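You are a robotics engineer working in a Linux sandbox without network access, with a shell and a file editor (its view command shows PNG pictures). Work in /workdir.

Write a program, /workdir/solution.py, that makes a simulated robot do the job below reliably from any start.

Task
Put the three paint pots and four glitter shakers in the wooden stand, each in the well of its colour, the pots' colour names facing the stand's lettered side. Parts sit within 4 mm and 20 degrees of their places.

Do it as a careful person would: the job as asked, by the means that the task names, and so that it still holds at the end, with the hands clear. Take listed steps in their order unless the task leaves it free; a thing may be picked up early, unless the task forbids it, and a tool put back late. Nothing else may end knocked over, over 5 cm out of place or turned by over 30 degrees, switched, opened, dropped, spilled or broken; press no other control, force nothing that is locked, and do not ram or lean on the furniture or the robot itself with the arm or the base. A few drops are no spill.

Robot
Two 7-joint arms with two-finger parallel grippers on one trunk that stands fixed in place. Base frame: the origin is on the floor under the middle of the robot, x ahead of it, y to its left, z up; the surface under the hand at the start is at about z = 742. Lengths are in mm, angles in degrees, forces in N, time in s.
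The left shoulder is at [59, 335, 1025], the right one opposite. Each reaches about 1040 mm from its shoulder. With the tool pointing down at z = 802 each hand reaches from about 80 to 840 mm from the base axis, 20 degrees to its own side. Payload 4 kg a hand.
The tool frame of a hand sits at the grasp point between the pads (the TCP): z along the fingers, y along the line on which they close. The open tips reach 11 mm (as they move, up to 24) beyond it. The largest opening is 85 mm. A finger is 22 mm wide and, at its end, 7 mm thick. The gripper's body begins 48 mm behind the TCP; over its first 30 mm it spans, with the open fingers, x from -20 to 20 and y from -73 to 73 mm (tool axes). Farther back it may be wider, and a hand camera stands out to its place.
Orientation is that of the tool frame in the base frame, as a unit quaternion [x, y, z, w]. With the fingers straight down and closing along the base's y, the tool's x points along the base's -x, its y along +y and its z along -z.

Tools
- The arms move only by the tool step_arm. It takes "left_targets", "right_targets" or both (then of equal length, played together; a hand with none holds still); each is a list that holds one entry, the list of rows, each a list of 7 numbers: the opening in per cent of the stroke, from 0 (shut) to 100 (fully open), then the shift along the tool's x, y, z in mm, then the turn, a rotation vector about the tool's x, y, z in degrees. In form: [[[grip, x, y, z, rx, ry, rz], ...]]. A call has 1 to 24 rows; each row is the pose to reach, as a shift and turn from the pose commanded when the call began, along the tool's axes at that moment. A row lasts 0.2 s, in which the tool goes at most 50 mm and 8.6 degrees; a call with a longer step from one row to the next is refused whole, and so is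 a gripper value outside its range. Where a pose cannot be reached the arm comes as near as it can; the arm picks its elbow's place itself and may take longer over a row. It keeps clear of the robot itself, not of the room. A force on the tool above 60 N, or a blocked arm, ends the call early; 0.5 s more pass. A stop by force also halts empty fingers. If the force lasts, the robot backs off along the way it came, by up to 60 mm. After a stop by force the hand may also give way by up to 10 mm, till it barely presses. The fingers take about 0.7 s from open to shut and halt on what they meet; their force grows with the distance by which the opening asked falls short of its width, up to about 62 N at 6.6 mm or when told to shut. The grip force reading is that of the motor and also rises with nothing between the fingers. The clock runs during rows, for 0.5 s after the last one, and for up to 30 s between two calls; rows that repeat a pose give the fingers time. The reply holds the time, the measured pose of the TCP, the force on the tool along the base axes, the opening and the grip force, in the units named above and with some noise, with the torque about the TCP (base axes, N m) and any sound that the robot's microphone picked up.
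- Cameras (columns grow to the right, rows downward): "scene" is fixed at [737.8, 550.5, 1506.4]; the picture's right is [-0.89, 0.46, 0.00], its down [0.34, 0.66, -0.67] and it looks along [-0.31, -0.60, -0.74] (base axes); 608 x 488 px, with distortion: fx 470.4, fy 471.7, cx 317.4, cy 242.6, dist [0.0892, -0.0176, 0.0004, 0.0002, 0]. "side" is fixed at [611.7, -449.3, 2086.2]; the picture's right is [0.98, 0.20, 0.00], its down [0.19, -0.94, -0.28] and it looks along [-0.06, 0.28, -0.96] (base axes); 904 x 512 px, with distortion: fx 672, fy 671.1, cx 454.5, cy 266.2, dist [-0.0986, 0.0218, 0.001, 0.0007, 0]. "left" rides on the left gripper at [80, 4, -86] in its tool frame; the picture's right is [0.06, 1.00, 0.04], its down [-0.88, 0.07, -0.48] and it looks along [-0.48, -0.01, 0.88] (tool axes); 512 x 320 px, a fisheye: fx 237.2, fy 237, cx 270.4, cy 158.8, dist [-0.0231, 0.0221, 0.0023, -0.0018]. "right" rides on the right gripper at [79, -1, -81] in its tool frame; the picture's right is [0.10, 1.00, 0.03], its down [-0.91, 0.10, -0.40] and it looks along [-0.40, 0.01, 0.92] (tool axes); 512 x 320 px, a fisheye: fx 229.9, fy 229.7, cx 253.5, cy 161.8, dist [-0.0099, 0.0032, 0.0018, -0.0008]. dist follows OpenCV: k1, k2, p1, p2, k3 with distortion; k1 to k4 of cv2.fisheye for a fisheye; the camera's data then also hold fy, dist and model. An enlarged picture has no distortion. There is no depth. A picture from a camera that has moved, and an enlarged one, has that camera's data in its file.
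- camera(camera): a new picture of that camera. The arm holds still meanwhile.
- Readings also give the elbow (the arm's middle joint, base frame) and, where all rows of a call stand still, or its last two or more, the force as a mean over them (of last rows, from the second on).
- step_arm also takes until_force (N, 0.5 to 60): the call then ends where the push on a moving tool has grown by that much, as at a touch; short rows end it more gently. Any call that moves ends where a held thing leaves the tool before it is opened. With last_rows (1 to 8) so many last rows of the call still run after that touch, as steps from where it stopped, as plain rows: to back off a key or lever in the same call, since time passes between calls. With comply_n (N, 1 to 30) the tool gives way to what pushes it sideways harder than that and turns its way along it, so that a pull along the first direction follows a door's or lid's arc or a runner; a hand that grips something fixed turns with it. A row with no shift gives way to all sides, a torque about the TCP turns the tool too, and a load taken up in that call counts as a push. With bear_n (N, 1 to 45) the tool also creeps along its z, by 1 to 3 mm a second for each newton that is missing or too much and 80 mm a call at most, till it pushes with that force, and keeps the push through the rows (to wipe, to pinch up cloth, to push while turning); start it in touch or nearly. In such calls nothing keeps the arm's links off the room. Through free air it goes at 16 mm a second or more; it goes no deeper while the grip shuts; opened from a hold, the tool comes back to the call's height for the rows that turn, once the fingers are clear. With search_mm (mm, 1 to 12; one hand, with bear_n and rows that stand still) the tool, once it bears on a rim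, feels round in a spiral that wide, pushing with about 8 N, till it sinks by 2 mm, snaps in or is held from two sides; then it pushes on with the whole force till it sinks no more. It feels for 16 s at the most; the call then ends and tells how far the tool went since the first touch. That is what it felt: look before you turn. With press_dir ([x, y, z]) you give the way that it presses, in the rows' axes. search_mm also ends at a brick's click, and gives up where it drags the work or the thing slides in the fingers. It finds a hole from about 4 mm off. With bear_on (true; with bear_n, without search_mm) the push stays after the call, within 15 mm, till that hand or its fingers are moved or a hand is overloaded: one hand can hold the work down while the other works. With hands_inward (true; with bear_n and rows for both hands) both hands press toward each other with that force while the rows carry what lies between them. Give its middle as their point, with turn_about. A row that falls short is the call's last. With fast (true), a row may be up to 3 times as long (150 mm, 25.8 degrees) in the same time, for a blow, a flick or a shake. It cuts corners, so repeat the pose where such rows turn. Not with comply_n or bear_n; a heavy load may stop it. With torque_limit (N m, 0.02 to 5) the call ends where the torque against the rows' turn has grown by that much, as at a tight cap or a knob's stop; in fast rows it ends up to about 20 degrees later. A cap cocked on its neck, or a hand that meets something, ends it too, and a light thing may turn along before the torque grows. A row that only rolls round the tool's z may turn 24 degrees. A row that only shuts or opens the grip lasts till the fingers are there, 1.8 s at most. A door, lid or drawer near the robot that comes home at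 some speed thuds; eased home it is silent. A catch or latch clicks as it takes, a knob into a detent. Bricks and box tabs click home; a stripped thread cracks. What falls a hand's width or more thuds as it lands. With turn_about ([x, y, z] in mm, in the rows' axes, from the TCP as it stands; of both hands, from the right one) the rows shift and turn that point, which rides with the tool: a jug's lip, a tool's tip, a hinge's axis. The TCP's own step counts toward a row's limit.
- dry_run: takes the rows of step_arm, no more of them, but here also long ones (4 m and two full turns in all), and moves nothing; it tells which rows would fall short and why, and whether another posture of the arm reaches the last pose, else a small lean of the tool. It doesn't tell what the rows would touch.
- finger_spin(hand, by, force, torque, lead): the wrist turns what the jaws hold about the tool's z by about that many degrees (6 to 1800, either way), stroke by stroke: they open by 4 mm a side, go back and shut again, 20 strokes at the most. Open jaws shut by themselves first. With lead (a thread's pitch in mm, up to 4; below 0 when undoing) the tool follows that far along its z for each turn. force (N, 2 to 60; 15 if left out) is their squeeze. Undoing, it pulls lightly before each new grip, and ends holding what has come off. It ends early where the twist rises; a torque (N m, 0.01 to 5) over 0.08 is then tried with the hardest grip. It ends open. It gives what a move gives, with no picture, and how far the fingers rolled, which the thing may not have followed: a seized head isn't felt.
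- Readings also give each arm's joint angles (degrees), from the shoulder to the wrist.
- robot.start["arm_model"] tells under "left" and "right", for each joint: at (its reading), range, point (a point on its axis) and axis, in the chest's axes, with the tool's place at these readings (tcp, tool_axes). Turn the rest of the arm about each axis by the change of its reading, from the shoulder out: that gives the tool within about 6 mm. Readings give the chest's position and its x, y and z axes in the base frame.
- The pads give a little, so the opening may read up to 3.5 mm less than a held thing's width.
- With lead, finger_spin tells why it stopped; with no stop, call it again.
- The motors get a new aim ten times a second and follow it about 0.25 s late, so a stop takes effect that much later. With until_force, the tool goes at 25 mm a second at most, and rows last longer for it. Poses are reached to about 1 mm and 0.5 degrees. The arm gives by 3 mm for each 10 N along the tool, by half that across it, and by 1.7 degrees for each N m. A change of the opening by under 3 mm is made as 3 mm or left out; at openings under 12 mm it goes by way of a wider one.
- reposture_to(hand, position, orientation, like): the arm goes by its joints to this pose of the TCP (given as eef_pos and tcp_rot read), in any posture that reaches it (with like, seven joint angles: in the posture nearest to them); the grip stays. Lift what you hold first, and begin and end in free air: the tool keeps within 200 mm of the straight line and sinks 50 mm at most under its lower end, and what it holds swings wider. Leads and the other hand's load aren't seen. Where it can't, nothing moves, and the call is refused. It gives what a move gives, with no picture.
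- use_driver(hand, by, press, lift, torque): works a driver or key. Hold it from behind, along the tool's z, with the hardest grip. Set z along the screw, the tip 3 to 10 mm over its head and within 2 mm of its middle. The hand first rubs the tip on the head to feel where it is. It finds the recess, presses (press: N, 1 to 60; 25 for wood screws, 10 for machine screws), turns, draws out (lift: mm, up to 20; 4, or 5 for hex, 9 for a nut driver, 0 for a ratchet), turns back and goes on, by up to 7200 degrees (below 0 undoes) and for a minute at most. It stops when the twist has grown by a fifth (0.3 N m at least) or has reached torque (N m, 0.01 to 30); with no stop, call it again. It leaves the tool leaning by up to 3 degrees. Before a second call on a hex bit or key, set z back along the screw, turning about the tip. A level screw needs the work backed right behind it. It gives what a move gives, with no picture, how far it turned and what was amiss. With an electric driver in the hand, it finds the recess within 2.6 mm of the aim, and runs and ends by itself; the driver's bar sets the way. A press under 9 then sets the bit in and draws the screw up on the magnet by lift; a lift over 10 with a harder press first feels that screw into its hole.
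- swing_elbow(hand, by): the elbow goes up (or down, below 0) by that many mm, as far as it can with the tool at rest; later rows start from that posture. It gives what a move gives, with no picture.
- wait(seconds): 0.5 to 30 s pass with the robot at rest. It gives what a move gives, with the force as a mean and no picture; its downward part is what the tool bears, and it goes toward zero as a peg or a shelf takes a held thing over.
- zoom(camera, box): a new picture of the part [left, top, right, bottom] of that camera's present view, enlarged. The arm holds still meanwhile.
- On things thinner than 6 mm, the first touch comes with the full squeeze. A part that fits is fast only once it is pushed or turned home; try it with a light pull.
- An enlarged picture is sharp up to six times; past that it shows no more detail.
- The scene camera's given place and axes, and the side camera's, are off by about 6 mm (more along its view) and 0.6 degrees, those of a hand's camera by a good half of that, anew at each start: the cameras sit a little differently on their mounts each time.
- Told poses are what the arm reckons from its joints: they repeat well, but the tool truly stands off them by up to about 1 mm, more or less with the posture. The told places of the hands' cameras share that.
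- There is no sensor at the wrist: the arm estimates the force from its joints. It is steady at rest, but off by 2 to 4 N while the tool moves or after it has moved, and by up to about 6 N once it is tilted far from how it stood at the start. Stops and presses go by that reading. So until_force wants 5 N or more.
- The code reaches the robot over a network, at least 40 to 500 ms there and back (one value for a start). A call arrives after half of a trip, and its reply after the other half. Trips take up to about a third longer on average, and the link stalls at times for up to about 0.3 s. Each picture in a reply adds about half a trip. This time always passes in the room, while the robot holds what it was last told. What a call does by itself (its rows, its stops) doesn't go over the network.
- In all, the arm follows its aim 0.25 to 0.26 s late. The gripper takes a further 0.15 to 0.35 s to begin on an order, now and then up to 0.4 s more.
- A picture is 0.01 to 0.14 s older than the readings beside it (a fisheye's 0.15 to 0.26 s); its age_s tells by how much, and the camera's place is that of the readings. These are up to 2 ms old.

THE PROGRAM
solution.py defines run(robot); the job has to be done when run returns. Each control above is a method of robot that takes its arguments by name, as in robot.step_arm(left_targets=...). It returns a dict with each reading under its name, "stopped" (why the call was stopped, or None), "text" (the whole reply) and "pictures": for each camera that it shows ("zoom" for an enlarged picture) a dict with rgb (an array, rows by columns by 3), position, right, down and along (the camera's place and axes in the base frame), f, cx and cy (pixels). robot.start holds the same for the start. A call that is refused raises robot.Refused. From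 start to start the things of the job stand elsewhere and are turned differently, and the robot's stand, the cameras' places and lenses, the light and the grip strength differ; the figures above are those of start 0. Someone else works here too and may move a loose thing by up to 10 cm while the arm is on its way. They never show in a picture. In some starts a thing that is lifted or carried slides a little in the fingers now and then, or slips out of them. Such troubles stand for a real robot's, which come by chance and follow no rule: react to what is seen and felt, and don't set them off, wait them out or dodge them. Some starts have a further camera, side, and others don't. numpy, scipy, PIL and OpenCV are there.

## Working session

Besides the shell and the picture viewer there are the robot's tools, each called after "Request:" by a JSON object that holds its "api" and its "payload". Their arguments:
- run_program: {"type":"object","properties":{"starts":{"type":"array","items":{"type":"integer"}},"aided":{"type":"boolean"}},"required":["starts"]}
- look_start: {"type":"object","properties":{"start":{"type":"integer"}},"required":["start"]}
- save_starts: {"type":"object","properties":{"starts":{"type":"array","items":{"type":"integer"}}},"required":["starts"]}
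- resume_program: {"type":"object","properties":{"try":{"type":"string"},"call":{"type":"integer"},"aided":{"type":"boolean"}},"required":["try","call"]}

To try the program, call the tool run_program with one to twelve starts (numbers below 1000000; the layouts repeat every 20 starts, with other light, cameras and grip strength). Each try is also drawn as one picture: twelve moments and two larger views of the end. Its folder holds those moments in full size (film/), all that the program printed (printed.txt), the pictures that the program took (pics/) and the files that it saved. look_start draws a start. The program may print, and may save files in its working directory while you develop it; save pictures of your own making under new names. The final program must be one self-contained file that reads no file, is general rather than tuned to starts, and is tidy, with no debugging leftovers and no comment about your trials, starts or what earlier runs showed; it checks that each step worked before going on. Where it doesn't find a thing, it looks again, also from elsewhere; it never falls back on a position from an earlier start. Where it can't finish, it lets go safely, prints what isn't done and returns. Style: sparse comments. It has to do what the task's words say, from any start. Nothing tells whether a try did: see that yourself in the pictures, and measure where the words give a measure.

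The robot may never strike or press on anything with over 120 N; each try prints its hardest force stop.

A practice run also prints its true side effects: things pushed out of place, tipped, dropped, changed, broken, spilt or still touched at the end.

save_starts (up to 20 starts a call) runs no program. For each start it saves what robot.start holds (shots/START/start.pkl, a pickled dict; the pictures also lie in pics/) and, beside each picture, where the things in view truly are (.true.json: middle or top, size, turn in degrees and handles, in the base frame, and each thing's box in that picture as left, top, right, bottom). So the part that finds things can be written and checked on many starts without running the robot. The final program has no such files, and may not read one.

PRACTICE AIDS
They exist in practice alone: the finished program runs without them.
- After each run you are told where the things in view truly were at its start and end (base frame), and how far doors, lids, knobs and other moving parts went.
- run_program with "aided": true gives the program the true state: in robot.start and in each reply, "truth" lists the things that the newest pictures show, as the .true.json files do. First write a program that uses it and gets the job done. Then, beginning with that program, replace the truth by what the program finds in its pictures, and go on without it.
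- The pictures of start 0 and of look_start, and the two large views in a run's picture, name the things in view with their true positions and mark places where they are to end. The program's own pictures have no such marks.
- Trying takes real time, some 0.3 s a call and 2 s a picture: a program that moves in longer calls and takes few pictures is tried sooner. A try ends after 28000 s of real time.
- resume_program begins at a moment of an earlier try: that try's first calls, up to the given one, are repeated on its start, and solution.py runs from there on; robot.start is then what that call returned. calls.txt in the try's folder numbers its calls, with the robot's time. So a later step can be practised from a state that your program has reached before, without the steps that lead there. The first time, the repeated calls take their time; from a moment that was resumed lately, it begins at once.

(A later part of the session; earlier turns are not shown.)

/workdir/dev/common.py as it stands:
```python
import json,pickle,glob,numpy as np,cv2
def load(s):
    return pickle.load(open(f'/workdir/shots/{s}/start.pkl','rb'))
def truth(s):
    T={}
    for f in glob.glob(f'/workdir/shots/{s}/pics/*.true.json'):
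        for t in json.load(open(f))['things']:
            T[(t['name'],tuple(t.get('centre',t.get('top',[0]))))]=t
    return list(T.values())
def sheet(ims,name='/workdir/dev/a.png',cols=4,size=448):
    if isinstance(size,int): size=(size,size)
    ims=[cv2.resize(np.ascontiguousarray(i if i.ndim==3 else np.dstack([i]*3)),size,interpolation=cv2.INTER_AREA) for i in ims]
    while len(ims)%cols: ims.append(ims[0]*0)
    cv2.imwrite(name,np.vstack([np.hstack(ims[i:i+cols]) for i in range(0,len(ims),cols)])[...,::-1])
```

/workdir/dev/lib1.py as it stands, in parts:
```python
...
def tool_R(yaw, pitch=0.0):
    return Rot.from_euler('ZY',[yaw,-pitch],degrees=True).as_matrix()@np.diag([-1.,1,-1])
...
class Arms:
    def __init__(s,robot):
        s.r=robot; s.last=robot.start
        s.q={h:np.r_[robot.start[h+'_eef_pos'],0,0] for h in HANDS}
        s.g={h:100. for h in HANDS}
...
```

Request:
{"api": "run_program", "payload": {"starts": [101,104,107], "aided": true}}

```text
start 101: the program ran to its end; ended at 67 s after 44 calls; force stops 0; side effects: none; picture: runs/006_start101/film.png
truly, at the start (base frame, mm): paint stand middle [635.0, -80.0, 767.0], turned -84.0 degrees; pot of red paint middle [408.0, -85.0, 767.0], turned 72.0 degrees; pot of white paint middle [468.0, -198.0, 767.0], turned 116.0 degrees; pot of purple paint middle [765.0, 179.0, 767.0], turned 109.0 degrees; teal glitter shaker middle [645.0, 282.0, 781.0], turned -82.0 degrees; pink glitter shaker middle [648.0, 431.0, 781.0], turned -141.0 degrees; gold glitter shaker middle [453.0, -349.0, 781.0], turned 133.0 degrees; black glitter shaker middle [471.0, -52.0, 781.0], turned 108.0 degrees; bottle cap middle [583.0, -349.0, 859.0], turned -135.0 degrees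; bottle cap middle [645.0, -297.0, 859.0], turned -102.0 degrees; bottle cap middle [654.0, -230.0, 859.0], turned -97.0 degrees; pot lid middle [468.0, -198.0, 789.0], turned 116.0 degrees; bottle of yellow paint middle [583.0, -349.0, 803.0], turned -135.0 degrees; bottle of orange paint middle [645.0, -297.0, 803.0], turned -102.0 degrees; bottle of green paint middle [654.0, -230.0, 803.0], turned -97.0 degrees; bottle cap middle [670.0, -413.0, 859.0], turned -115.0 degrees
truly, at the end (base frame, mm): paint stand middle [635.0, -80.0, 767.0], turned -84.0 degrees; pot of red paint middle [408.0, -85.0, 767.0], turned 72.0 degrees; pot of white paint middle [468.0, -198.0, 767.0], turned 116.0 degrees; pot of purple paint middle [765.0, 179.0, 767.0], turned 109.0 degrees; teal glitter shaker middle [645.0, 282.0, 781.0], turned -82.0 degrees; pink glitter shaker middle [648.0, 431.0, 781.0], turned -141.0 degrees; gold glitter shaker middle [453.0, -349.0, 781.0], turned 133.0 degrees; black glitter shaker middle [471.0, -52.0, 781.0], turned 108.0 degrees; mixing beaker middle [446.0, 474.0, 792.0], turned 72.0 degrees; bottle cap middle [583.0, -349.0, 859.0], turned -135.0 degrees; bottle of yellow paint middle [583.0, -349.0, 803.0], turned -135.0 degrees; bottle cap middle [670.0, -413.0, 859.0], turned -115.0 degrees; bottle cap middle [645.0, -297.0, 859.0], turned -102.0 degrees; pot lid middle [468.0, -198.0, 789.0], turned 116.0 degrees; bottle of blue paint middle [670.0, -413.0, 803.0], turned -115.0 degrees; turntable plate middle [673.0, -543.0, 787.0], turned to -0.0 degrees (shut 0.0, open 360.0)
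truly, parts that move: turntable plate turns from 0 (shut) to 360 (open) degrees: -0 at the start, -0 to -0 on the way, -0 at the end
.    0.] [ 0.   0.7 -0.6] [-0.2  0.1  0.1] [-106.   -8. -121.  120.   -9.   56.  169.] [-1.8, -0.7, 1.9] 85.2 None 44.6
right [353.  38. 954. -90.   0.] [ 0.3  0.6 -0.6] [-0.1 -0.1 -0.1] [ -93.  -40. -114.   88.  -37.   76.   74.] [-1.3, -0.5, 1.5] 85.2 None 47.9
right [ 505. -178.  954. -200.    0.] [ 0.2  0.1 -0.1] [ 0.1 -0.  -0.3] [-121.  -52.  -94.   88.  -52.   88.    7.] [-1.0, 0.6, 1.6] 85.2 None 51.7
right [ 345. -286.  954.  -17.    0.] [0.1 0.  0.3] [ 0.2 -0.3  0.1] [-124.   -8. -122.  120.   -9.   56.  169.] [-0.1, 0.9, 3.2] 85.2 None 57.2
right [ 452.  -65.  954. -107.    0.] [ 0.1  0.4 -0.2] [-0.3 -0.  -0. ] [-111.  -40. -115.   87.  -37.   76.   73.] [-2.0, -0.3, 2.7] 85.2 None 60.4
right [ 533. -315.  954. -217.    0.] [ 0.5 -0.3 -0.6] [-0.1  0.  -0.1] [-139.  -52.  -95.   87.  -51.   88.    6.] [-1.7, 1.5, 2.2] 85.2 None 64.3
right [ 350. -480. 1080. -180.    0.] [0.9 0.4 0.2] [ 0.1  0.2 -0.1] [-141.  -21.  -86.   96.  -21.   86.   56.] [-1.2, 0.9, 1.1] 85.2 None 67.3
..................................................................................................................................................................................................................................................................................................................................................................................................................................................................................................................................................................................................................................................................................................................................................................................................................................................................................................................................................................................................................................................................................................................................................................................................................................................................................................................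..........................................................................................................................................................................................................................................

start 104: the program ran to its end; ended at 60 s after 44 calls; force stops 0; side effects: none; picture: runs/006_start104/film.png
truly, at the start (base frame, mm): paint stand middle [602.0, -154.0, 767.0], turned -99.0 degrees; pot of red paint middle [826.0, 174.0, 767.0], turned -36.0 degrees; pot of white paint middle [659.0, 329.0, 767.0], turned -82.0 degrees; pot of purple paint middle [430.0, -456.0, 767.0], turned 175.0 degrees; pink glitter shaker middle [722.0, 164.0, 781.0], turned -12.0 degrees; teal glitter shaker middle [422.0, -333.0, 781.0], turned -158.0 degrees; gold glitter shaker middle [493.0, -211.0, 781.0], turned 40.0 degrees; black glitter shaker middle [455.0, -72.0, 781.0], turned -116.0 degrees; bottle cap middle [670.0, -321.0, 859.0], turned -154.0 degrees; bottle cap middle [602.0, -387.0, 859.0], turned -102.0 degrees; bottle of green paint middle [670.0, -321.0, 804.0], turned -154.0 degrees; bottle of orange paint middle [602.0, -387.0, 804.0], turned -102.0 degrees; pot lid middle [659.0, 329.0, 790.0], turned -82.0 degrees; wooden stirring stick middle [662.0, 72.0, 813.0], turned -45.0 degrees; bottle cap middle [565.0, -480.0, 859.0], turned -40.0 degrees; bottle cap middle [688.0, -430.0, 859.0], turned -98.0 degrees
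truly, at the end (base frame, mm): paint stand middle [602.0, -154.0, 767.0], turned -99.0 degrees; pot of red paint middle [826.0, 174.0, 767.0], turned -36.0 degrees; pot of white paint middle [659.0, 329.0, 767.0], turned -82.0 degrees; pot of purple paint middle [430.0, -456.0, 767.0], turned 175.0 degrees; pink glitter shaker middle [722.0, 164.0, 781.0], turned -12.0 degrees; teal glitter shaker middle [422.0, -333.0, 781.0], turned -158.0 degrees; gold glitter shaker middle [493.0, -211.0, 781.0], turned 40.0 degrees; black glitter shaker middle [455.0, -72.0, 781.0], turned -116.0 degrees; pot lid middle [430.0, -456.0, 790.0], turned 175.0 degrees; bottle cap middle [565.0, -480.0, 859.0], turned -40.0 degrees; bottle cap middle [602.0, -387.0, 859.0], turned -102.0 degrees; bottle of yellow paint middle [565.0, -480.0, 804.0], turned -40.0 degrees; bottle of orange paint middle [602.0, -387.0, 804.0], turned -102.0 degrees; bottle cap middle [688.0, -430.0, 859.0], turned -98.0 degrees; bottle cap middle [670.0, -321.0, 859.0], turned -154.0 degrees; turntable plate middle [605.0, -644.0, 792.0], turned to -0.0 degrees (shut 0.0, open 360.0)
truly, parts that move: turntable plate turns from 0 (shut) to 360 (open) degrees: -0 at the start, -0 to -0 on the way, -0 at the end
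0.4, 0.5, 0.2] 85.2 None 36.5
left [685. 197. 954. 125.   0.] [-0.  -0.2 -0.2] [-0.2 -0.  -0.2] [  1.  54. -34.  44.  27.  88.  32.] [-1.2, 0.9, 0.8] 85.2 None 39.7
left [685. 461. 954. 235.   0.] [-0.3  0.7  0.1] [-0.2 -0.2  0. ] [-16.  51. -13.  44.  10.  85. -47.] [0.8, -1.0, 1.6] 85.2 None 43.5
left [ 350.  480. 1080.  180.    0.] [-0.5 -0.1 -1. ] [ 0.3 -0.3 -0.2] [-54.   3. -28.  98.   2.  79.  26.] [0.4, 0.7, 0.2] 85.2 None 46.0
right [ 278. -453.  954.  -54.    0.] [-0.3  1.5 -0.1] [ 0.1  0.1 -0.1] [-42.  -0. -12. 126.  -0.  55. 156.] [-0.1, 0.5, -0.7] 85.2 None 50.0
right [ 497. -340.  954. -144.    0.] [-0.2 -0.3 -0.5] [-0.   0.1 -0.2] [-2. 23. -1. 96.  0. 62. 37.] [-1.2, -0.3, 0.0] 85.2 None 54.0
right [ 412. -589.  954. -254.    0.] [-1.8  0.   0. ] [0.2 0.  0.1] [-17.  24.  28.  97. -12.  63. -25.] [-0.4, -0.9, -0.9] 85.2 None 57.8
right [ 350. -480. 1080. -180.    0.] [-1.5  0.7 -0.7] [ 0.1  0.1 -0. ] [-13.   2.  15.  98.  -0.  80.  28.] [-1.5, -0.3, -0.8] 85.2 None 60.4
.........................................................................................................................................................................................................................................................................................................................................................................................................................................................................................................................................................................................................................................................................................................................................................................................................................................................................................................................................................................................................................................................................................................................................................................................................................................................................................................................................................................................................................................................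...................................................................................................

start 107: the program ran to its end; ended at 83 s after 45 calls; force stops 0; side effects: none; picture: runs/006_start107/film.png
truly, at the start (base frame, mm): paint stand middle [661.0, 73.0, 767.0], turned -78.0 degrees; pot of red paint middle [646.0, 392.0, 767.0], turned -71.0 degrees; pot of white paint middle [503.0, -32.0, 767.0], turned 16.0 degrees; pot of purple paint middle [762.0, 382.0, 767.0], turned -145.0 degrees; gold glitter shaker middle [655.0, -309.0, 780.0], turned 130.0 degrees; pink glitter shaker middle [556.0, -225.0, 780.0], turned -69.0 degrees; teal glitter shaker middle [602.0, 507.0, 780.0], turned 169.0 degrees; black glitter shaker middle [535.0, 53.0, 780.0], turned -145.0 degrees; pot lid middle [503.0, -32.0, 788.0], turned 16.0 degrees; bottle cap middle [747.0, -129.0, 861.0], turned -127.0 degrees; mixing beaker middle [477.0, 334.0, 794.0], turned 168.0 degrees; bottle cap middle [744.0, -214.0, 861.0], turned -119.0 degrees; wooden stirring stick middle [635.0, 280.0, 815.0], turned 60.0 degrees; bottle cap middle [783.0, -60.0, 861.0], turned -131.0 degrees; bottle of orange paint middle [747.0, -129.0, 805.0], turned -127.0 degrees; brush jar middle [649.0, 284.0, 799.0], turned 52.0 degrees
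truly, at the end (base frame, mm): paint stand middle [661.0, 73.0, 767.0], turned -78.0 degrees; pot of red paint middle [646.0, 392.0, 767.0], turned -71.0 degrees; pot of white paint middle [503.0, -32.0, 767.0], turned 16.0 degrees; pot of purple paint middle [762.0, 382.0, 767.0], turned -145.0 degrees; gold glitter shaker middle [655.0, -309.0, 780.0], turned 130.0 degrees; pink glitter shaker middle [556.0, -225.0, 780.0], turned -69.0 degrees; teal glitter shaker middle [602.0, 507.0, 780.0], turned 169.0 degrees; black glitter shaker middle [535.0, 53.0, 780.0], turned -145.0 degrees; mixing beaker middle [477.0, 334.0, 794.0], turned 168.0 degrees; pot lid middle [646.0, 392.0, 788.0], turned -71.0 degrees; wooden stirring stick middle [635.0, 280.0, 815.0], turned 60.0 degrees
truly, parts that move: turntable plate turns from 0 (shut) to 360 (open) degrees: -0 at the start, -0 to -0 on the way, -0 at the end
.0, -1.5] 85.3 None 47.6
left [658. 526. 956. 241.   0.] [ 0.1  0.6 -0.1] [-0.1 -0.1  0. ] [-28.  52. -28.  47.  21.  85. -53.] [-1.9, -0.8, -2.0] 85.3 None 52.7
left [615. 417. 956.  39.   0.] [-0.  -0.1  0.5] [-0.2 -0.2  0. ] [-37.  55. -69.  67.  50.  88. 118.] [-0.1, 0.1, -1.9] 85.3 None 60.2
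left [ 350.  480. 1080.  180.    0.] [-0.5  0.2 -0.1] [-0.  -0.3  0.2] [-78.   6. -55.  97.   5.  80.  22.] [-1.6, -0.9, -1.1] 85.3 None 64.9
right [ 409. -151.  956.   -1.    0.] [-0.1  0.2 -0.4] [0.1 0.2 0. ] [ -8.  24. -49. 103.  20.  62. 131.] [-1.5, 0.4, 2.0] 85.3 None 71.1
right [451.  92. 956. -91.   0.] [-0.6 -0.5  0. ] [ 0.2 -0.  -0.1] [ 37.  42. -21.  64.  14.  76.  32.] [-2.3, -0.9, 1.3] 85.3 None 74.8
right [ 598. -127.  956. -201.    0.] [ 0.4 -1.  -0.2] [ 0.   0.1 -0. ] [ 23.  40.   6.  65.  -4.  75. -39.] [-2.4, -0.2, 1.5] 85.3 None 79.2
right [ 350. -480. 1080. -180.    0.] [-0.5 -0.7  0.4] [ 0.2  0.  -0.3] [-13.   2.  15.  98.  -1.  80.  28.] [-1.6, -0.5, 1.2] 85.3 None 82.7
............................................................................................................................................................................................................................................................................................................................................................................................................................................................................................................................................................................................................................................................................................................................................................................................................................................................................................................................................................................................................................................................................................................................................................................................................................................................................................................................................................................................................................................................................................................................................................
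```

```bash
cd /workdir && grep ^right runs/006_start101/printed.txt | cut -c1-130| head -11; grep ^left runs/006_start107/printed.txt | cut -c1-130; python3 - <<'E'
import sys; sys.path.insert(0,'dev')
from common import *
D=pickle.load(open('runs/006_start101/d.pkl','rb'))
print([(p['f'],p['cy']) for p in D['survey']])
sheet([p['rgb'] for p in D['survey']],cols=6,size=320)
E
```

```text
right [ 292. -478. 1039. -150.  -15.] [-0.5 -0.1 -0.2] [ 0.1 -0.1 -0.2] [-89.  -7. -34. 115. -20.  71.  92.] [-2.0, 0.0, 0.3] 85.2
right [ 323. -364. 1075. -100.   12.] [-0.7  0.5 -0.4] [-0.3  0.  -0.2] [-72. -10. -66. 105.   3.  80.  86.] [-2.4, 0.2, 1.9] 85.2
right [ 354. -169. 1057.  -80.    0.] [-0.4  0.5  0. ] [-0.3 -0.  -0.1] [ -91.  -15. -101.   99.  -15.   79.   92.] [-0.5, -0.4, 1
right [ 497.  -84. 1039. -220.  -15.] [ 0.3  0.1 -0.4] [-0.1 -0.   0. ] [-104.  -56.  -79.   77.  -50.   93.  -29.] [-2.3, 1.8, 3.
right [ 523. -206. 1075. -260.   12.] [-0.8 -0.2  0.5] [ 0.2 -0.  -0.1] [-136.  -42.  -96.   72.  -53.  107.  -53.] [-2.3, 0.6, 2.
right [ 513. -395. 1057. -250.    0.] [-0.9 -0.1  0. ] [ 0.  -0.2 -0.2] [-148.  -41.  -94.   78.  -42.   96.  -23.] [-2.5, 2.2, 3.
right [ 696. -434. 1035. -200.  -20.] [-0.  -0.3  0.3] [-0.  -0.2 -0.1] [-160.  -47. -110.   65.  -50.   74.   19.] [-2.0, 1.0, 2.
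right [ 686. -290. 1044. -180.  -10.] [-0.5 -0.3 -0.9] [ 0.  -0.3 -0.2] [-155.  -47. -116.   53.  -46.   89.   21.] [0.0, -1.2, 1.
right [ 694. -128. 1035. -170.  -20.] [-0.1  0.6 -0.1] [ 0.2 -0.1  0.1] [-137.  -47. -116.   60.  -48.   75.   19.] [-2.7, 0.1, 1.
right [ 350. -480. 1080. -180.    0.] [-1.1 -0.5 -0.3] [ 0.1 -0.5 -0.2] [-140.  -14.  -94.   97.  -14.   82.   48.] [-2.4, 0.2, 2.
right [ 316. -206.  954.    0.    0.] [ 0.   0.7 -0.6] [-0.2  0.1  0.1] [-106.   -8. -121.  120.   -9.   56.  169.] [-1.8, -0.7, 1
left [ 354.  169. 1057.   80.    0.] [ 0.3 -0.8 -0.4] [-0.  -0.2  0. ] [-19.   9. -54.  99.   8.  76.  63.] [-1.9, 2.2, 1.1] 85.3 
left [ 323.  364. 1075.  100.   12.] [-0.3  0.   0.1] [-0.1 -0.1  0.3] [-35.  -4. -37. 106.   9.  80.  76.] [-1.3, -2.6, -0.7] 85.
left [ 292.  478. 1039.  150.  -15.] [-0.4 -0.2 -0.1] [-0.   0.   0.2] [-56.  -7.  -6. 116. -17.  69.  86.] [0.0, -1.1, -1.3] 85.3
left [ 513.  395. 1057.  250.    0.] [-0.2  0.2 -0.3] [-0.3 -0.   0. ] [-27.  23. -29.  78.  11.  81. -71.] [-0.8, -2.0, -1.1] 85.
left [ 523.  206. 1075.  260.   12.] [ 0.3 -0.  -0. ] [0.3 0.1 0. ] [-12.  27. -33.  72.   2.  84. -98.] [-2.6, 0.5, -1.4] 85.3 No
left [ 497.   84. 1039.  220.  -15.] [ 0.7 -0.3  0.2] [-0.1  0.   0.1] [ 18.  28. -34.  78.  31.  80. -94.] [-0.8, 0.5, -1.6] 85.3
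left [ 694.  128. 1035.  170.  -20.] [ 0.4  0.2 -0.6] [ 0.1 -0.1  0.1] [ -1.  43. -46.  60.  39.  70. -30.] [-0.9, 0.3, -2.4] 85.3
left [ 686.  290. 1044.  180.  -10.] [-0.3  0.4  0.3] [ 0.1 -0.1 -0.1] [-14.  44. -45.  52.  33.  83. -21.] [-1.5, -0.6, -1.9] 85.
left [ 696.  434. 1035.  200.  -20.] [-0.4  0.5  0.1] [-0.  -0.1  0.2] [-27.  39. -41.  65.  35.  67. -32.] [-0.6, 1.4, -1.2] 85.3
left [ 350.  480. 1080.  180.    0.] [ 0.2  0.2 -0.2] [ 0.1 -0.1  0.1] [-81.   7. -59.  97.   6.  80.  21.] [-0.1, -0.2, -0.9] 85.
left [498. 422. 956.  41.   0.] [ 0.4 -0.   0.3] [-0.  -0.3  0.1] [-54.  47. -78.  92.  47.  80. 109.] [-0.6, -0.1, -1.2] 85.3 Non
left [686. 264. 956. 131.   0.] [-0.2  1.1 -0.9] [0.2 0.2 0. ] [ -9.  56. -47.  47.  37.  89.  26.] [0.2, -1.0, -1.5] 85.3 None 47
left [658. 526. 956. 241.   0.] [ 0.1  0.6 -0.1] [-0.1 -0.1  0. ] [-28.  52. -28.  47.  21.  85. -53.] [-1.9, -0.8, -2.0] 85.3 Non
left [615. 417. 956.  39.   0.] [-0.  -0.1  0.5] [-0.2 -0.2  0. ] [-37.  55. -69.  67.  50.  88. 118.] [-0.1, 0.1, -1.9] 85.3 None
left [ 350.  480. 1080.  180.    0.] [-0.5  0.2 -0.1] [-0.  -0.3  0.2] [-78.   6. -55.  97.   5.  80.  22.] [-1.6, -0.9, -1.1] 85.
[(314.3, 385.4), (317.8, 306.8), (308.9, 456.6), (309.6, 457.1), (317.9, 308.3), (315.1, 383.9), (314.3, 385.4), (317.8, 306.8), (308.9, 456.6), (309.6, 457.1), (317.9, 308.3), (315.1, 383.9), (319.5, 284.1), (319.1, 283.1), (317.5, 333.0), (318.0, 331.0), (319.5, 284.1), (319.1, 283.1)]
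```

View /workdir/dev/a.png

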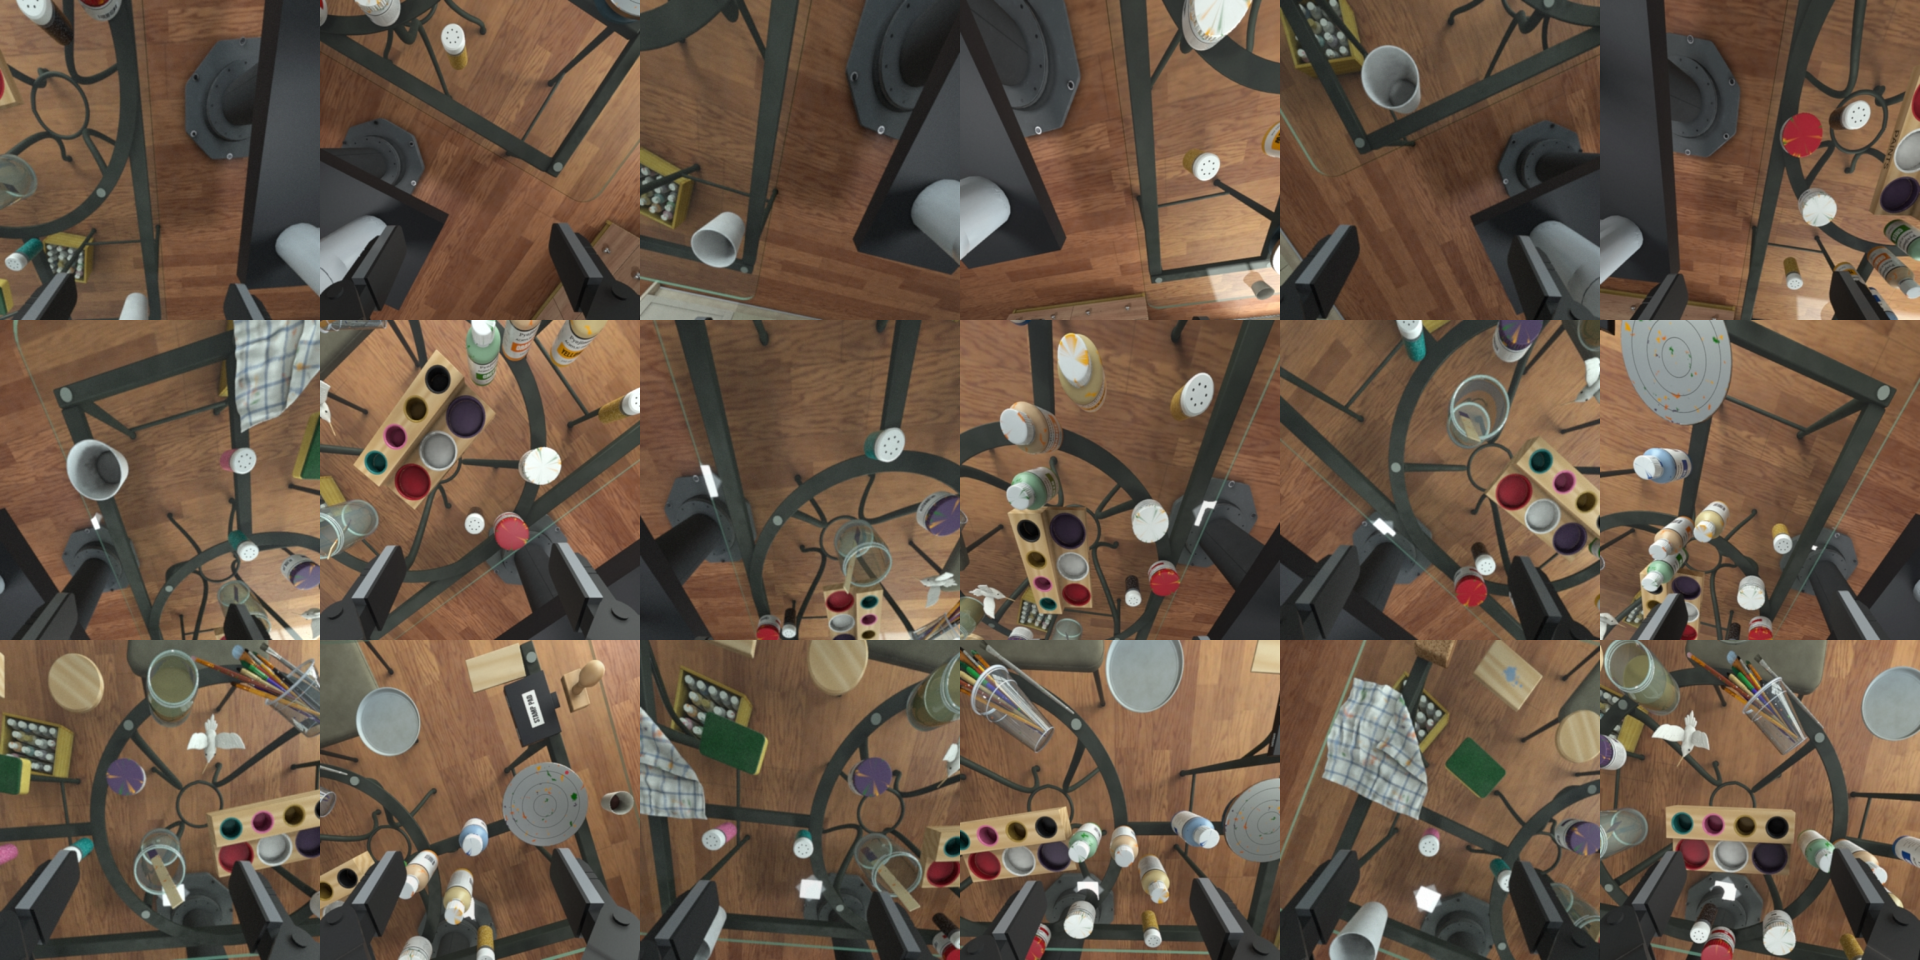

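```bash
cd /workdir && cat > dev/ik.py <<'E'
import sys,re; sys.path.insert(0,'dev')
from common import *
from lib1 import *
def fk(m,q):
    R=np.eye(3); t=np.zeros(3); ax=[];pt=[]
    for a,p,d in zip(np.array(m['axis']),np.array(m['point']),np.radians(q-np.array(m['at']))):
        ax.append(R@a); pt.append(R@p+t)
        Q=cv2.Rodrigues(a*d)[0]; t=t+R@(p-Q@p); R=R@Q
    P=R@m['tcp']+t; ax=np.array(ax)
    return P+[0,0,1025],R@np.array(m['tool_axes']).T,np.vstack([np.cross(ax,P-np.array(pt)).T/1000,ax.T])
for run,h in (('006_start107','left'),('006_start101','right')):
    D=pickle.load(open(f'runs/{run}/d.pkl','rb')); m=D['start']['arm_model'][h]
    q=np.array(m['at']); cur=np.r_[D['start'][h+'_eef_pos'],0,0]
    for line in open(f'runs/{run}/printed.txt'):
        if not line.startswith(h): continue
        g=[np.array(x.replace(',',' ').split(),float) for x in re.findall(r'\[(.*?)\]',line)]
        for t in np.linspace(0,1,40):
            w=cur+(g[0]-cur)*t
            for _ in range(2):
                P,R,J=fk(m,q); e=np.r_[(w[:3]-P)/1000,cv2.Rodrigues(tool_R(*w[3:])@R.T)[0].ravel()]
                q=q+np.degrees(J.T@np.linalg.solve(J@J.T+1e-4*np.eye(6),e))
        print(q.round(),g[3]); cur=g[0]; q=g[3].copy()
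E
python3 dev/ik.py; cat >> dev/common.py <<'E'
def proj(c,P):
    X=(np.asarray(P,float)-c['position'])@np.array([c['right'],c['down'],c['along']]).T
    return X[...,:2]/X[...,2:]*c['f']+[c['cx'],c['cy']]
def samp(c,P):
    uv=proj(c,P).astype(np.float32); return cv2.remap(c['rgb'],uv[...,0],uv[...,1],cv2.INTER_LINEAR)
E
python3 - <<'E'
import sys; sys.path.insert(0,'dev')
from common import *
ims=[]
for s in (101,104,107):
    D=pickle.load(open(f'runs/006_start{s}/d.pkl','rb'))
    ims+=[p['rgb'][::-1,::-1] for p in D['label']]
sheet(ims,cols=9,size=210)
E
```

```text
[-20.   9. -55.  99.   8.  76.  63.] [-19.   9. -54.  99.   8.  76.  63.]
[-37.  -4. -39. 106.   9.  80.  77.] [-35.  -4. -37. 106.   9.  80.  76.]
[-58.  -6.  -7. 116. -17.  69.  86.] [-56.  -7.  -6. 116. -17.  69.  86.]
[-24.  23. -24.  78.   9.  81. -70.] [-27.  23. -29.  78.  11.  81. -71.]
[-12.  26. -31.  72.   1.  83. -97.] [-12.  27. -33.  72.   2.  84. -98.]
[ 17.  28. -35.  78.  32.  80. -95.] [ 18.  28. -34.  78.  31.  80. -94.]
[ -1.  43. -45.  60.  38.  70. -29.] [ -1.  43. -46.  60.  39.  70. -30.]
[-14.  44. -46.  52.  34.  84. -21.] [-14.  44. -45.  52.  33.  83. -21.]
[-27.  39. -40.  65.  35.  67. -32.] [-27.  39. -41.  65.  35.  67. -32.]
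[-81.   7. -59.  97.   6.  80.  21.] [-81.   7. -59.  97.   6.  80.  21.]
[-54.  47. -78.  92.  47.  80. 109.] [-54.  47. -78.  92.  47.  80. 109.]
[ -9.  56. -48.  46.  38.  89.  26.] [ -9.  56. -47.  47.  37.  89.  26.]
[-28.  51. -27.  47.  21.  85. -53.] [-28.  52. -28.  47.  21.  85. -53.]
[-37.  55. -69.  67.  50.  88. 118.] [-37.  55. -69.  67.  50.  88. 118.]
[-77.   6. -54.  97.   5.  80.  22.] [-78.   6. -55.  97.   5.  80.  22.]
[-89.  -7. -35. 115. -20.  70.  92.] [-89.  -7. -34. 115. -20.  71.  92.]
[-72.  -9. -65. 105.   4.  80.  86.] [-72. -10. -66. 105.   3.  80.  86.]
[ -92.  -14. -103.   99.  -14.   78.   92.] [ -91.  -15. -101.   99.  -15.   79.   92.]
[-104.  -56.  -78.   77.  -51.   94.  -29.] [-104.  -56.  -79.   77.  -50.   93.  -29.]
[-136.  -48.  -87.   72.  -59.  113.  -49.] [-136.  -42.  -96.   72.  -53.  107.  -53.]
[-148.  -41.  -95.   78.  -41.   96.  -24.] [-148.  -41.  -94.   78.  -42.   96.  -23.]
[-160.  -47. -110.   65.  -50.   75.   19.] [-160.  -47. -110.   65.  -50.   74.   19.]
[-155.  -48. -116.   52.  -46.   90.   21.] [-155.  -47. -116.   53.  -46.   89.   21.]
[-137.  -47. -116.   60.  -48.   75.   19.] [-137.  -47. -116.   60.  -48.   75.   19.]
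[-141.  -14.  -95.   96.  -14.   83.   48.] [-140.  -14.  -94.   97.  -14.   82.   48.]
[-106.   -8. -122.  120.   -8.   56.  169.] [-106.   -8. -121.  120.   -9.   56.  169.]
[ -93.  -41. -113.   88.  -38.   77.   74.] [ -93.  -40. -114.   88.  -37.   76.   74.]
[-121.  -52.  -94.   88.  -52.   88.    7.] [-121.  -52.  -94.   88.  -52.   88.    7.]
[-125.   -8. -123.  120.   -9.   56.  169.] [-124.   -8. -122.  120.   -9.   56.  169.]
[-111.  -41. -114.   88.  -38.   77.   74.] [-111.  -40. -115.   87.  -37.   76.   73.]
[-139.  -52.  -95.   87.  -51.   88.    7.] [-139.  -52.  -95.   87.  -51.   88.    6.]
[-140.  -21.  -86.   96.  -21.   86.   57.] [-141.  -21.  -86.   96.  -21.   86.   56.]
```

View /workdir/dev/a.png

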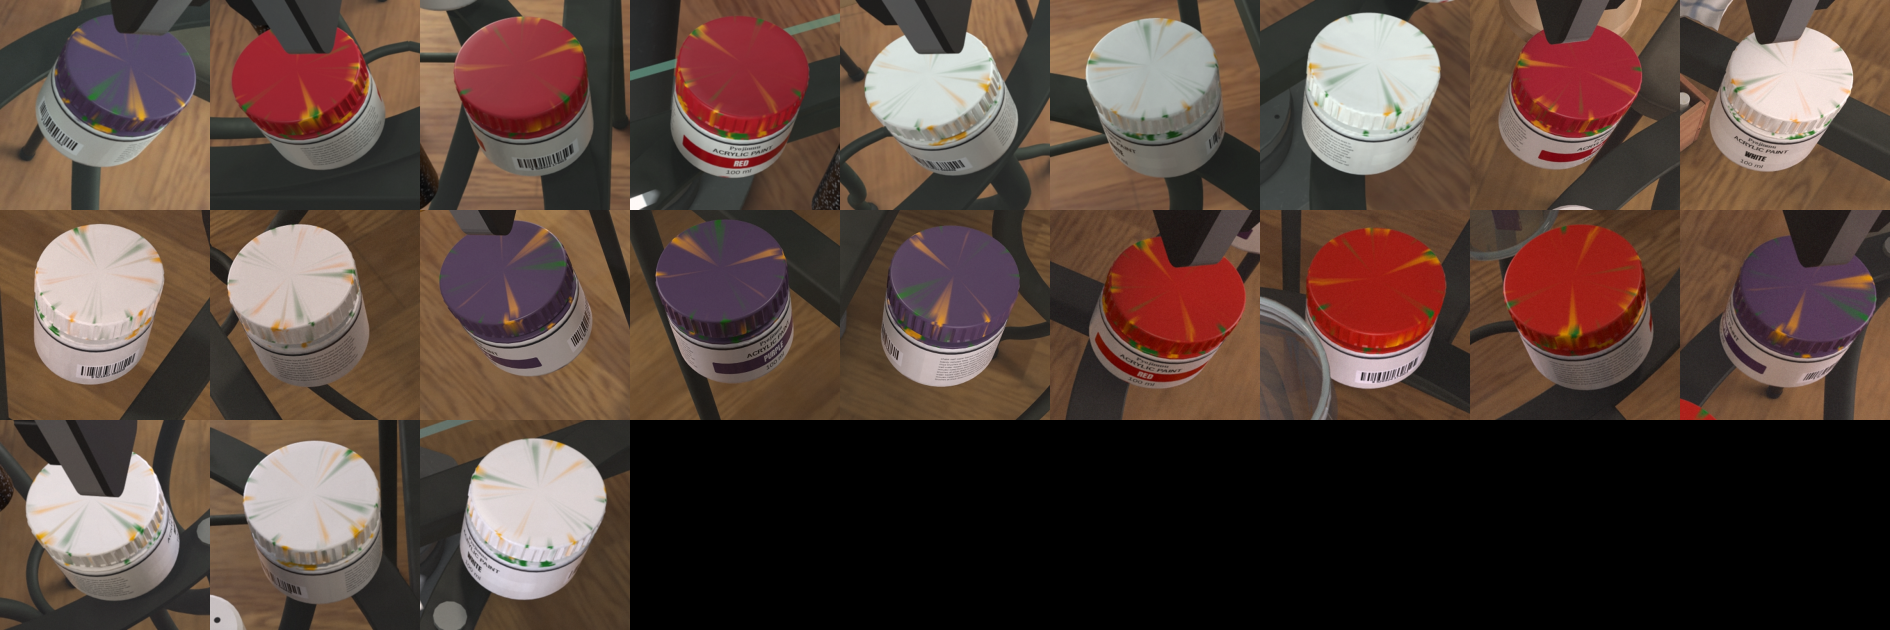

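```bash
cd /workdir && cat > dev/vis.py <<'E'
import numpy as np, cv2, itertools
from scipy.optimize import least_squares
from scipy import ndimage as ndi
from scipy.spatial.transform import Rotation as Rot

def unit(v): return v/np.linalg.norm(v,axis=-1,keepdims=True)
def spin(v): return cv2.Rodrigues(np.radians(np.asarray(v,float)))[0]
def tip_depth(w): return 24-57.15*(0.996-np.sqrt(1-((w/2-4.9)/57.15)**2))+.5

def finger_boxes(w):
    t,h=tip_depth(w),w/2
    out=[]
    for s in (-1,1):
        for x,y0,y1,z0,z1 in ((11,h,h+7,t-38,t),(8,h,h+13,t-38,t-7),(14,h,h+21,t-50,t-36),(19,0,max(h+31,52),t-75,t-43),(20,0,max(h+32,68),t-110,t-60)):
            out.append(((-x,x),(s*y0,s*y1),(z0,z1)))
    return out

class View:
    def __init__(s,p):
        s.rgb=p['rgb']; s.f=p['f']; s.c=np.array([p['cx'],p['cy']]); s.hand=p['hand']
        s.told=np.array(p['position']),np.array([p['right'],p['down'],p['along']]).T
        s.img=s.rgb.astype(np.float32)
        s.correct(np.zeros(6))
        R=Rot.from_quat(p['rot']).as_matrix()
        m=np.zeros(s.rgb.shape[:2],np.uint8)
        for b in finger_boxes(p['width']):
            P=np.array(list(itertools.product(*b)))@R.T+p['tcp']
            cv2.fillConvexPoly(m,cv2.convexHull(s.project(P).astype(np.int32)),1)
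        s.free=(cv2.distanceTransform(1-m,cv2.DIST_L2,3)>0.04*s.f).astype(np.uint8)
    def correct(s,d):
        s.pos=s.told[0]+s.told[1]@d[:3]; s.R=s.told[1]@spin(d[3:])
    def project(s,P):
        X=(P-s.pos)@s.R
        return X[...,:2]/np.maximum(X[...,2:],5)*s.f+s.c
    def rays(s,uv):
        return unit(np.concatenate([(uv-s.c)/s.f,np.ones_like(uv[...,:1])],-1))
    def sample(s,P,img=None):
        uv=s.project(P).astype(np.float32)
        return cv2.remap(s.img if img is None else img,uv,None,cv2.INTER_LINEAR,borderMode=cv2.BORDER_REPLICATE),cv2.remap(s.free,uv,None,cv2.INTER_NEAREST)>0

def calibrate(views,verbose=False):
    sift=cv2.SIFT_create(900,contrastThreshold=0.012,enable_precise_upscale=True)
    feats=[]
    for v in views:
        k,d=sift.detectAndCompute(cv2.cvtColor(v.rgb,cv2.COLOR_RGB2GRAY),v.free)
        feats.append((v.rays(np.array([p.pt for p in k])),np.sqrt(d/d.sum(1,keepdims=True))))
    I,J,A,B=[],[],[],[]
    for i,j in itertools.combinations(range(len(views)),2):
        if not 40<np.linalg.norm(views[i].pos-views[j].pos)<450: continue
        for m,n in cv2.BFMatcher().knnMatch(feats[i][1],feats[j][1],k=2):
            if m.distance<0.75*n.distance:
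                I.append(i);J.append(j);A.append(feats[i][0][m.queryIdx]);B.append(feats[j][0][m.trainIdx])
    I,J,A,B=map(np.array,(I,J,A,B))
    def meet(x):
        for v in views: v.correct(x[:6] if v.hand=='left' else x[6:])
        pos=np.array([v.pos for v in views]);R=np.array([v.R for v in views])
        a=np.einsum('nij,nj->ni',R[I],A);b=np.einsum('nij,nj->ni',R[J],B)
        n=np.cross(a,b); d=pos[J]-pos[I]; n2=(n*n).sum(1)
        ta=(np.cross(d,b)*n).sum(1)/n2; tb=(np.cross(d,a)*n).sum(1)/n2
        return (d*n).sum(1)/np.sqrt(n2)/np.hypot(ta,tb)*1000,pos[I]+a*ta[:,None]
    x=np.zeros(12); prior=np.tile([4,4,4,.4,.4,.4],2)
    for gate in (25,8,4):
        r,P=meet(x); keep=(abs(r)<gate)&(P[:,2]>-80)&(P[:,2]<950)
        res=least_squares(lambda x:np.r_[meet(x)[0][keep],x/prior],x,loss='cauchy',f_scale=gate/5,x_scale=prior); x=res.x
    r,P=meet(x)
    if verbose: print(len(r),keep.sum(),(P[keep,2]>650).sum(),'med',np.median(abs(r[keep])).round(2),x.round(2),'floor',np.median(P[keep&(P[:,2]<30),2]).round(1))
    return x
E
cat > dev/t1.py <<'E'
import sys,time; sys.path.insert(0,'dev')
from common import *
from vis import *
ims=[]
for s in (101,104,107):
    D=pickle.load(open(f'runs/006_start{s}/d.pkl','rb'))
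    V=[View(p) for p in D['survey']]
    t=time.time(); x=calibrate(V,True); print(time.time()-t)
    T={t['name']:t for p in D['survey'] for t in p['truth']}
    if s!=101: continue
    for z in (T['paint stand']['foot_top_z'][1]+2,T['pink glitter shaker']['foot_top_z'][1]):
        G=np.stack(np.meshgrid(np.arange(250,850,1.),np.arange(-480,480,1.),[z],indexing='ij'),-1)[:,:,0]
        S=[v.sample(G) for v in V]
        ims.append((sum(a*m[...,None] for a,m in S)/np.maximum(1,sum(m*1. for a,m in S))[...,None]).astype(np.uint8))
sheet(ims,cols=2,size=(960,600))
E
python3 dev/t1.py
```

```text
1901 924 324 med 0.77 [-2.19 -5.13  6.04 -0.04  0.15 -0.48  1.02 -2.38  0.77 -0.06  0.15  0.24] floor -1.1
1.9542946815490723
2385 1478 479 med 0.65 [-4.71 -1.58  0.82  0.06 -0.2  -0.12 -1.11 -3.06  1.91 -0.24 -0.02 -0.05] floor 0.9
1.887899398803711
1716 735 260 med 0.61 [ 2.55  1.08  0.82  0.09  0.42 -0.06  1.84  2.4  -1.5   0.02  0.12  0.28] floor 4.3
1.8097474575042725
```

View /workdir/dev/a.png

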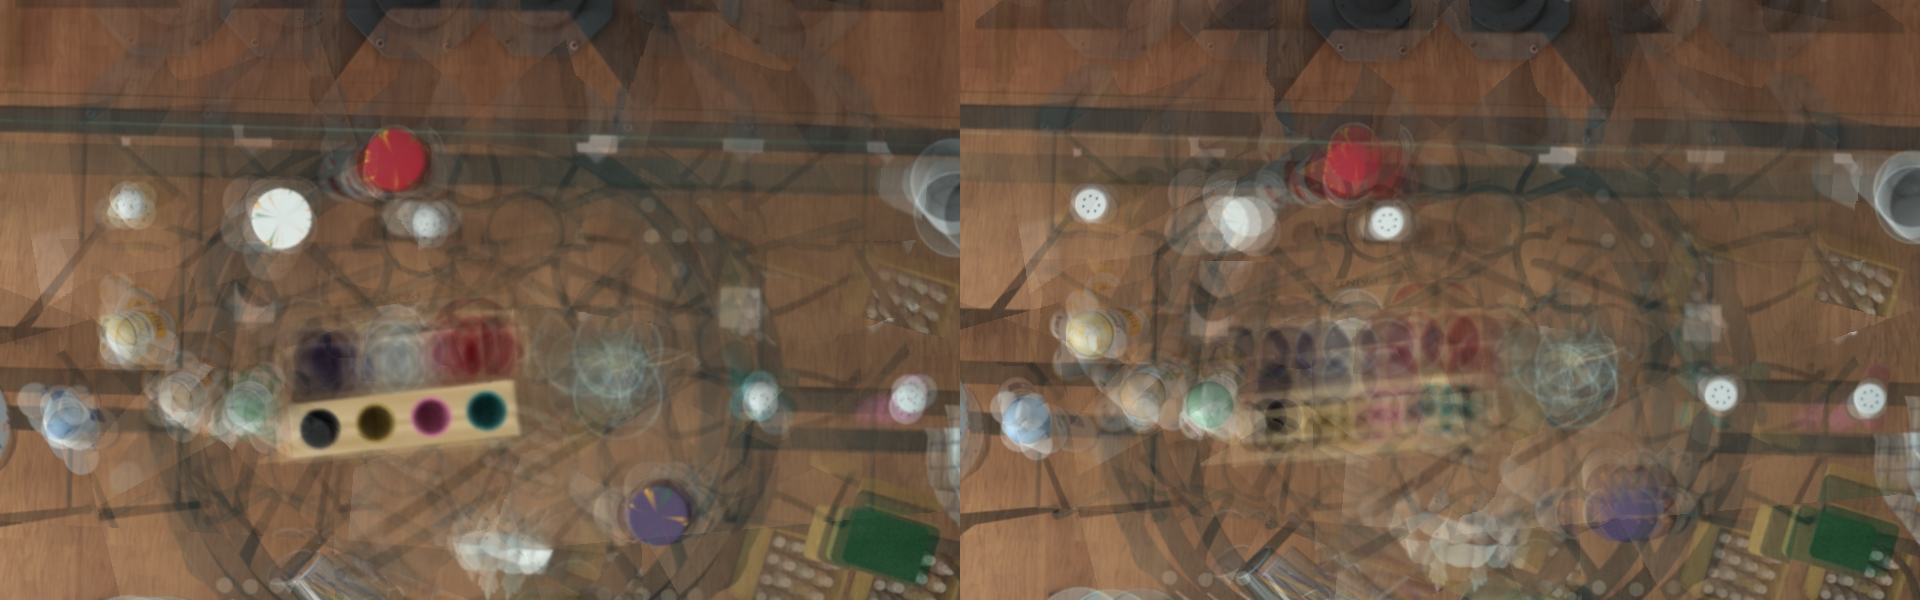

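```bash
cd /workdir && cat > dev/t2.py <<'E'
import sys,time; sys.path.insert(0,'dev')
from common import *
from vis import *
D=pickle.load(open(f'runs/006_start104/d.pkl','rb'))
V=[View(p) for p in D['survey']]
x=calibrate(V,True)
T={t['name']:t for p in D['survey'] for t in p['truth']}
st=T['paint stand']; R=spin([0,0,st['yaw']]); o=np.r_[st['centre'][:2],st['foot_top_z'][0]]
def ortho(z):
    u,v=np.meshgrid(np.arange(-125,125,.25),np.arange(75,-75,-.25))
    G=np.stack([u,v,u*0+z],-1)@R.T+o
    S=[w.sample(G) for w in V]
    return (sum(a*m[...,None] for a,m in S)/np.maximum(1,sum(m*1. for a,m in S))[...,None]).astype(np.float32)
for z in range(0,56,2):
    im=ortho(z); g=(cv2.Sobel(im,-1,1,0)**2+cv2.Sobel(im,-1,0,1)**2).sum(-1)
    print(z,g[300:].mean().round(),g[:230].mean().round(),end=' | ')
ims=[]
for z in (22,50):
    im=ortho(z).astype(np.uint8)
    for u in range(-120,121,20): cv2.line(im,((u+125)*4,0),((u+125)*4,12),(255,255,255)); cv2.putText(im,str(u),((u+125)*4,24),0,.4,(255,255,255))
    for u in range(-60,61,20): cv2.line(im,(0,(75-u)*4),(12,(75-u)*4),(255,255,255)); cv2.putText(im,str(u),(14,(75-u)*4),0,.4,(255,255,255))
    ims.append(im)
sheet(ims,cols=2,size=(1000,600))
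E
python3 dev/t2.py
```

```text
2385 1478 479 med 0.65 [-4.71 -1.58  0.82  0.06 -0.2  -0.12 -1.11 -3.06  1.91 -0.24 -0.02 -0.05] floor 0.9
0 282.0 294.0 | 2 301.0 301.0 | 4 324.0 307.0 | 6 341.0 301.0 | 8 359.0 298.0 | 10 387.0 299.0 | 12 416.0 308.0 | 14 449.0 310.0 | 16 503.0 312.0 | 18 612.0 316.0 | 20 766.0 334.0 | 22 948.0 360.0 | 24 961.0 372.0 | 26 729.0 390.0 | 28 539.0 406.0 | 30 464.0 423.0 | 32 417.0 442.0 | 34 393.0 471.0 | 36 378.0 499.0 | 38 374.0 552.0 | 40 377.0 627.0 | 42 379.0 698.0 | 44 385.0 779.0 | 46 389.0 939.0 | 48 388.0 1159.0 | 50 389.0 1314.0 | 52 396.0 980.0 | 54 400.0 737.0 | 
```

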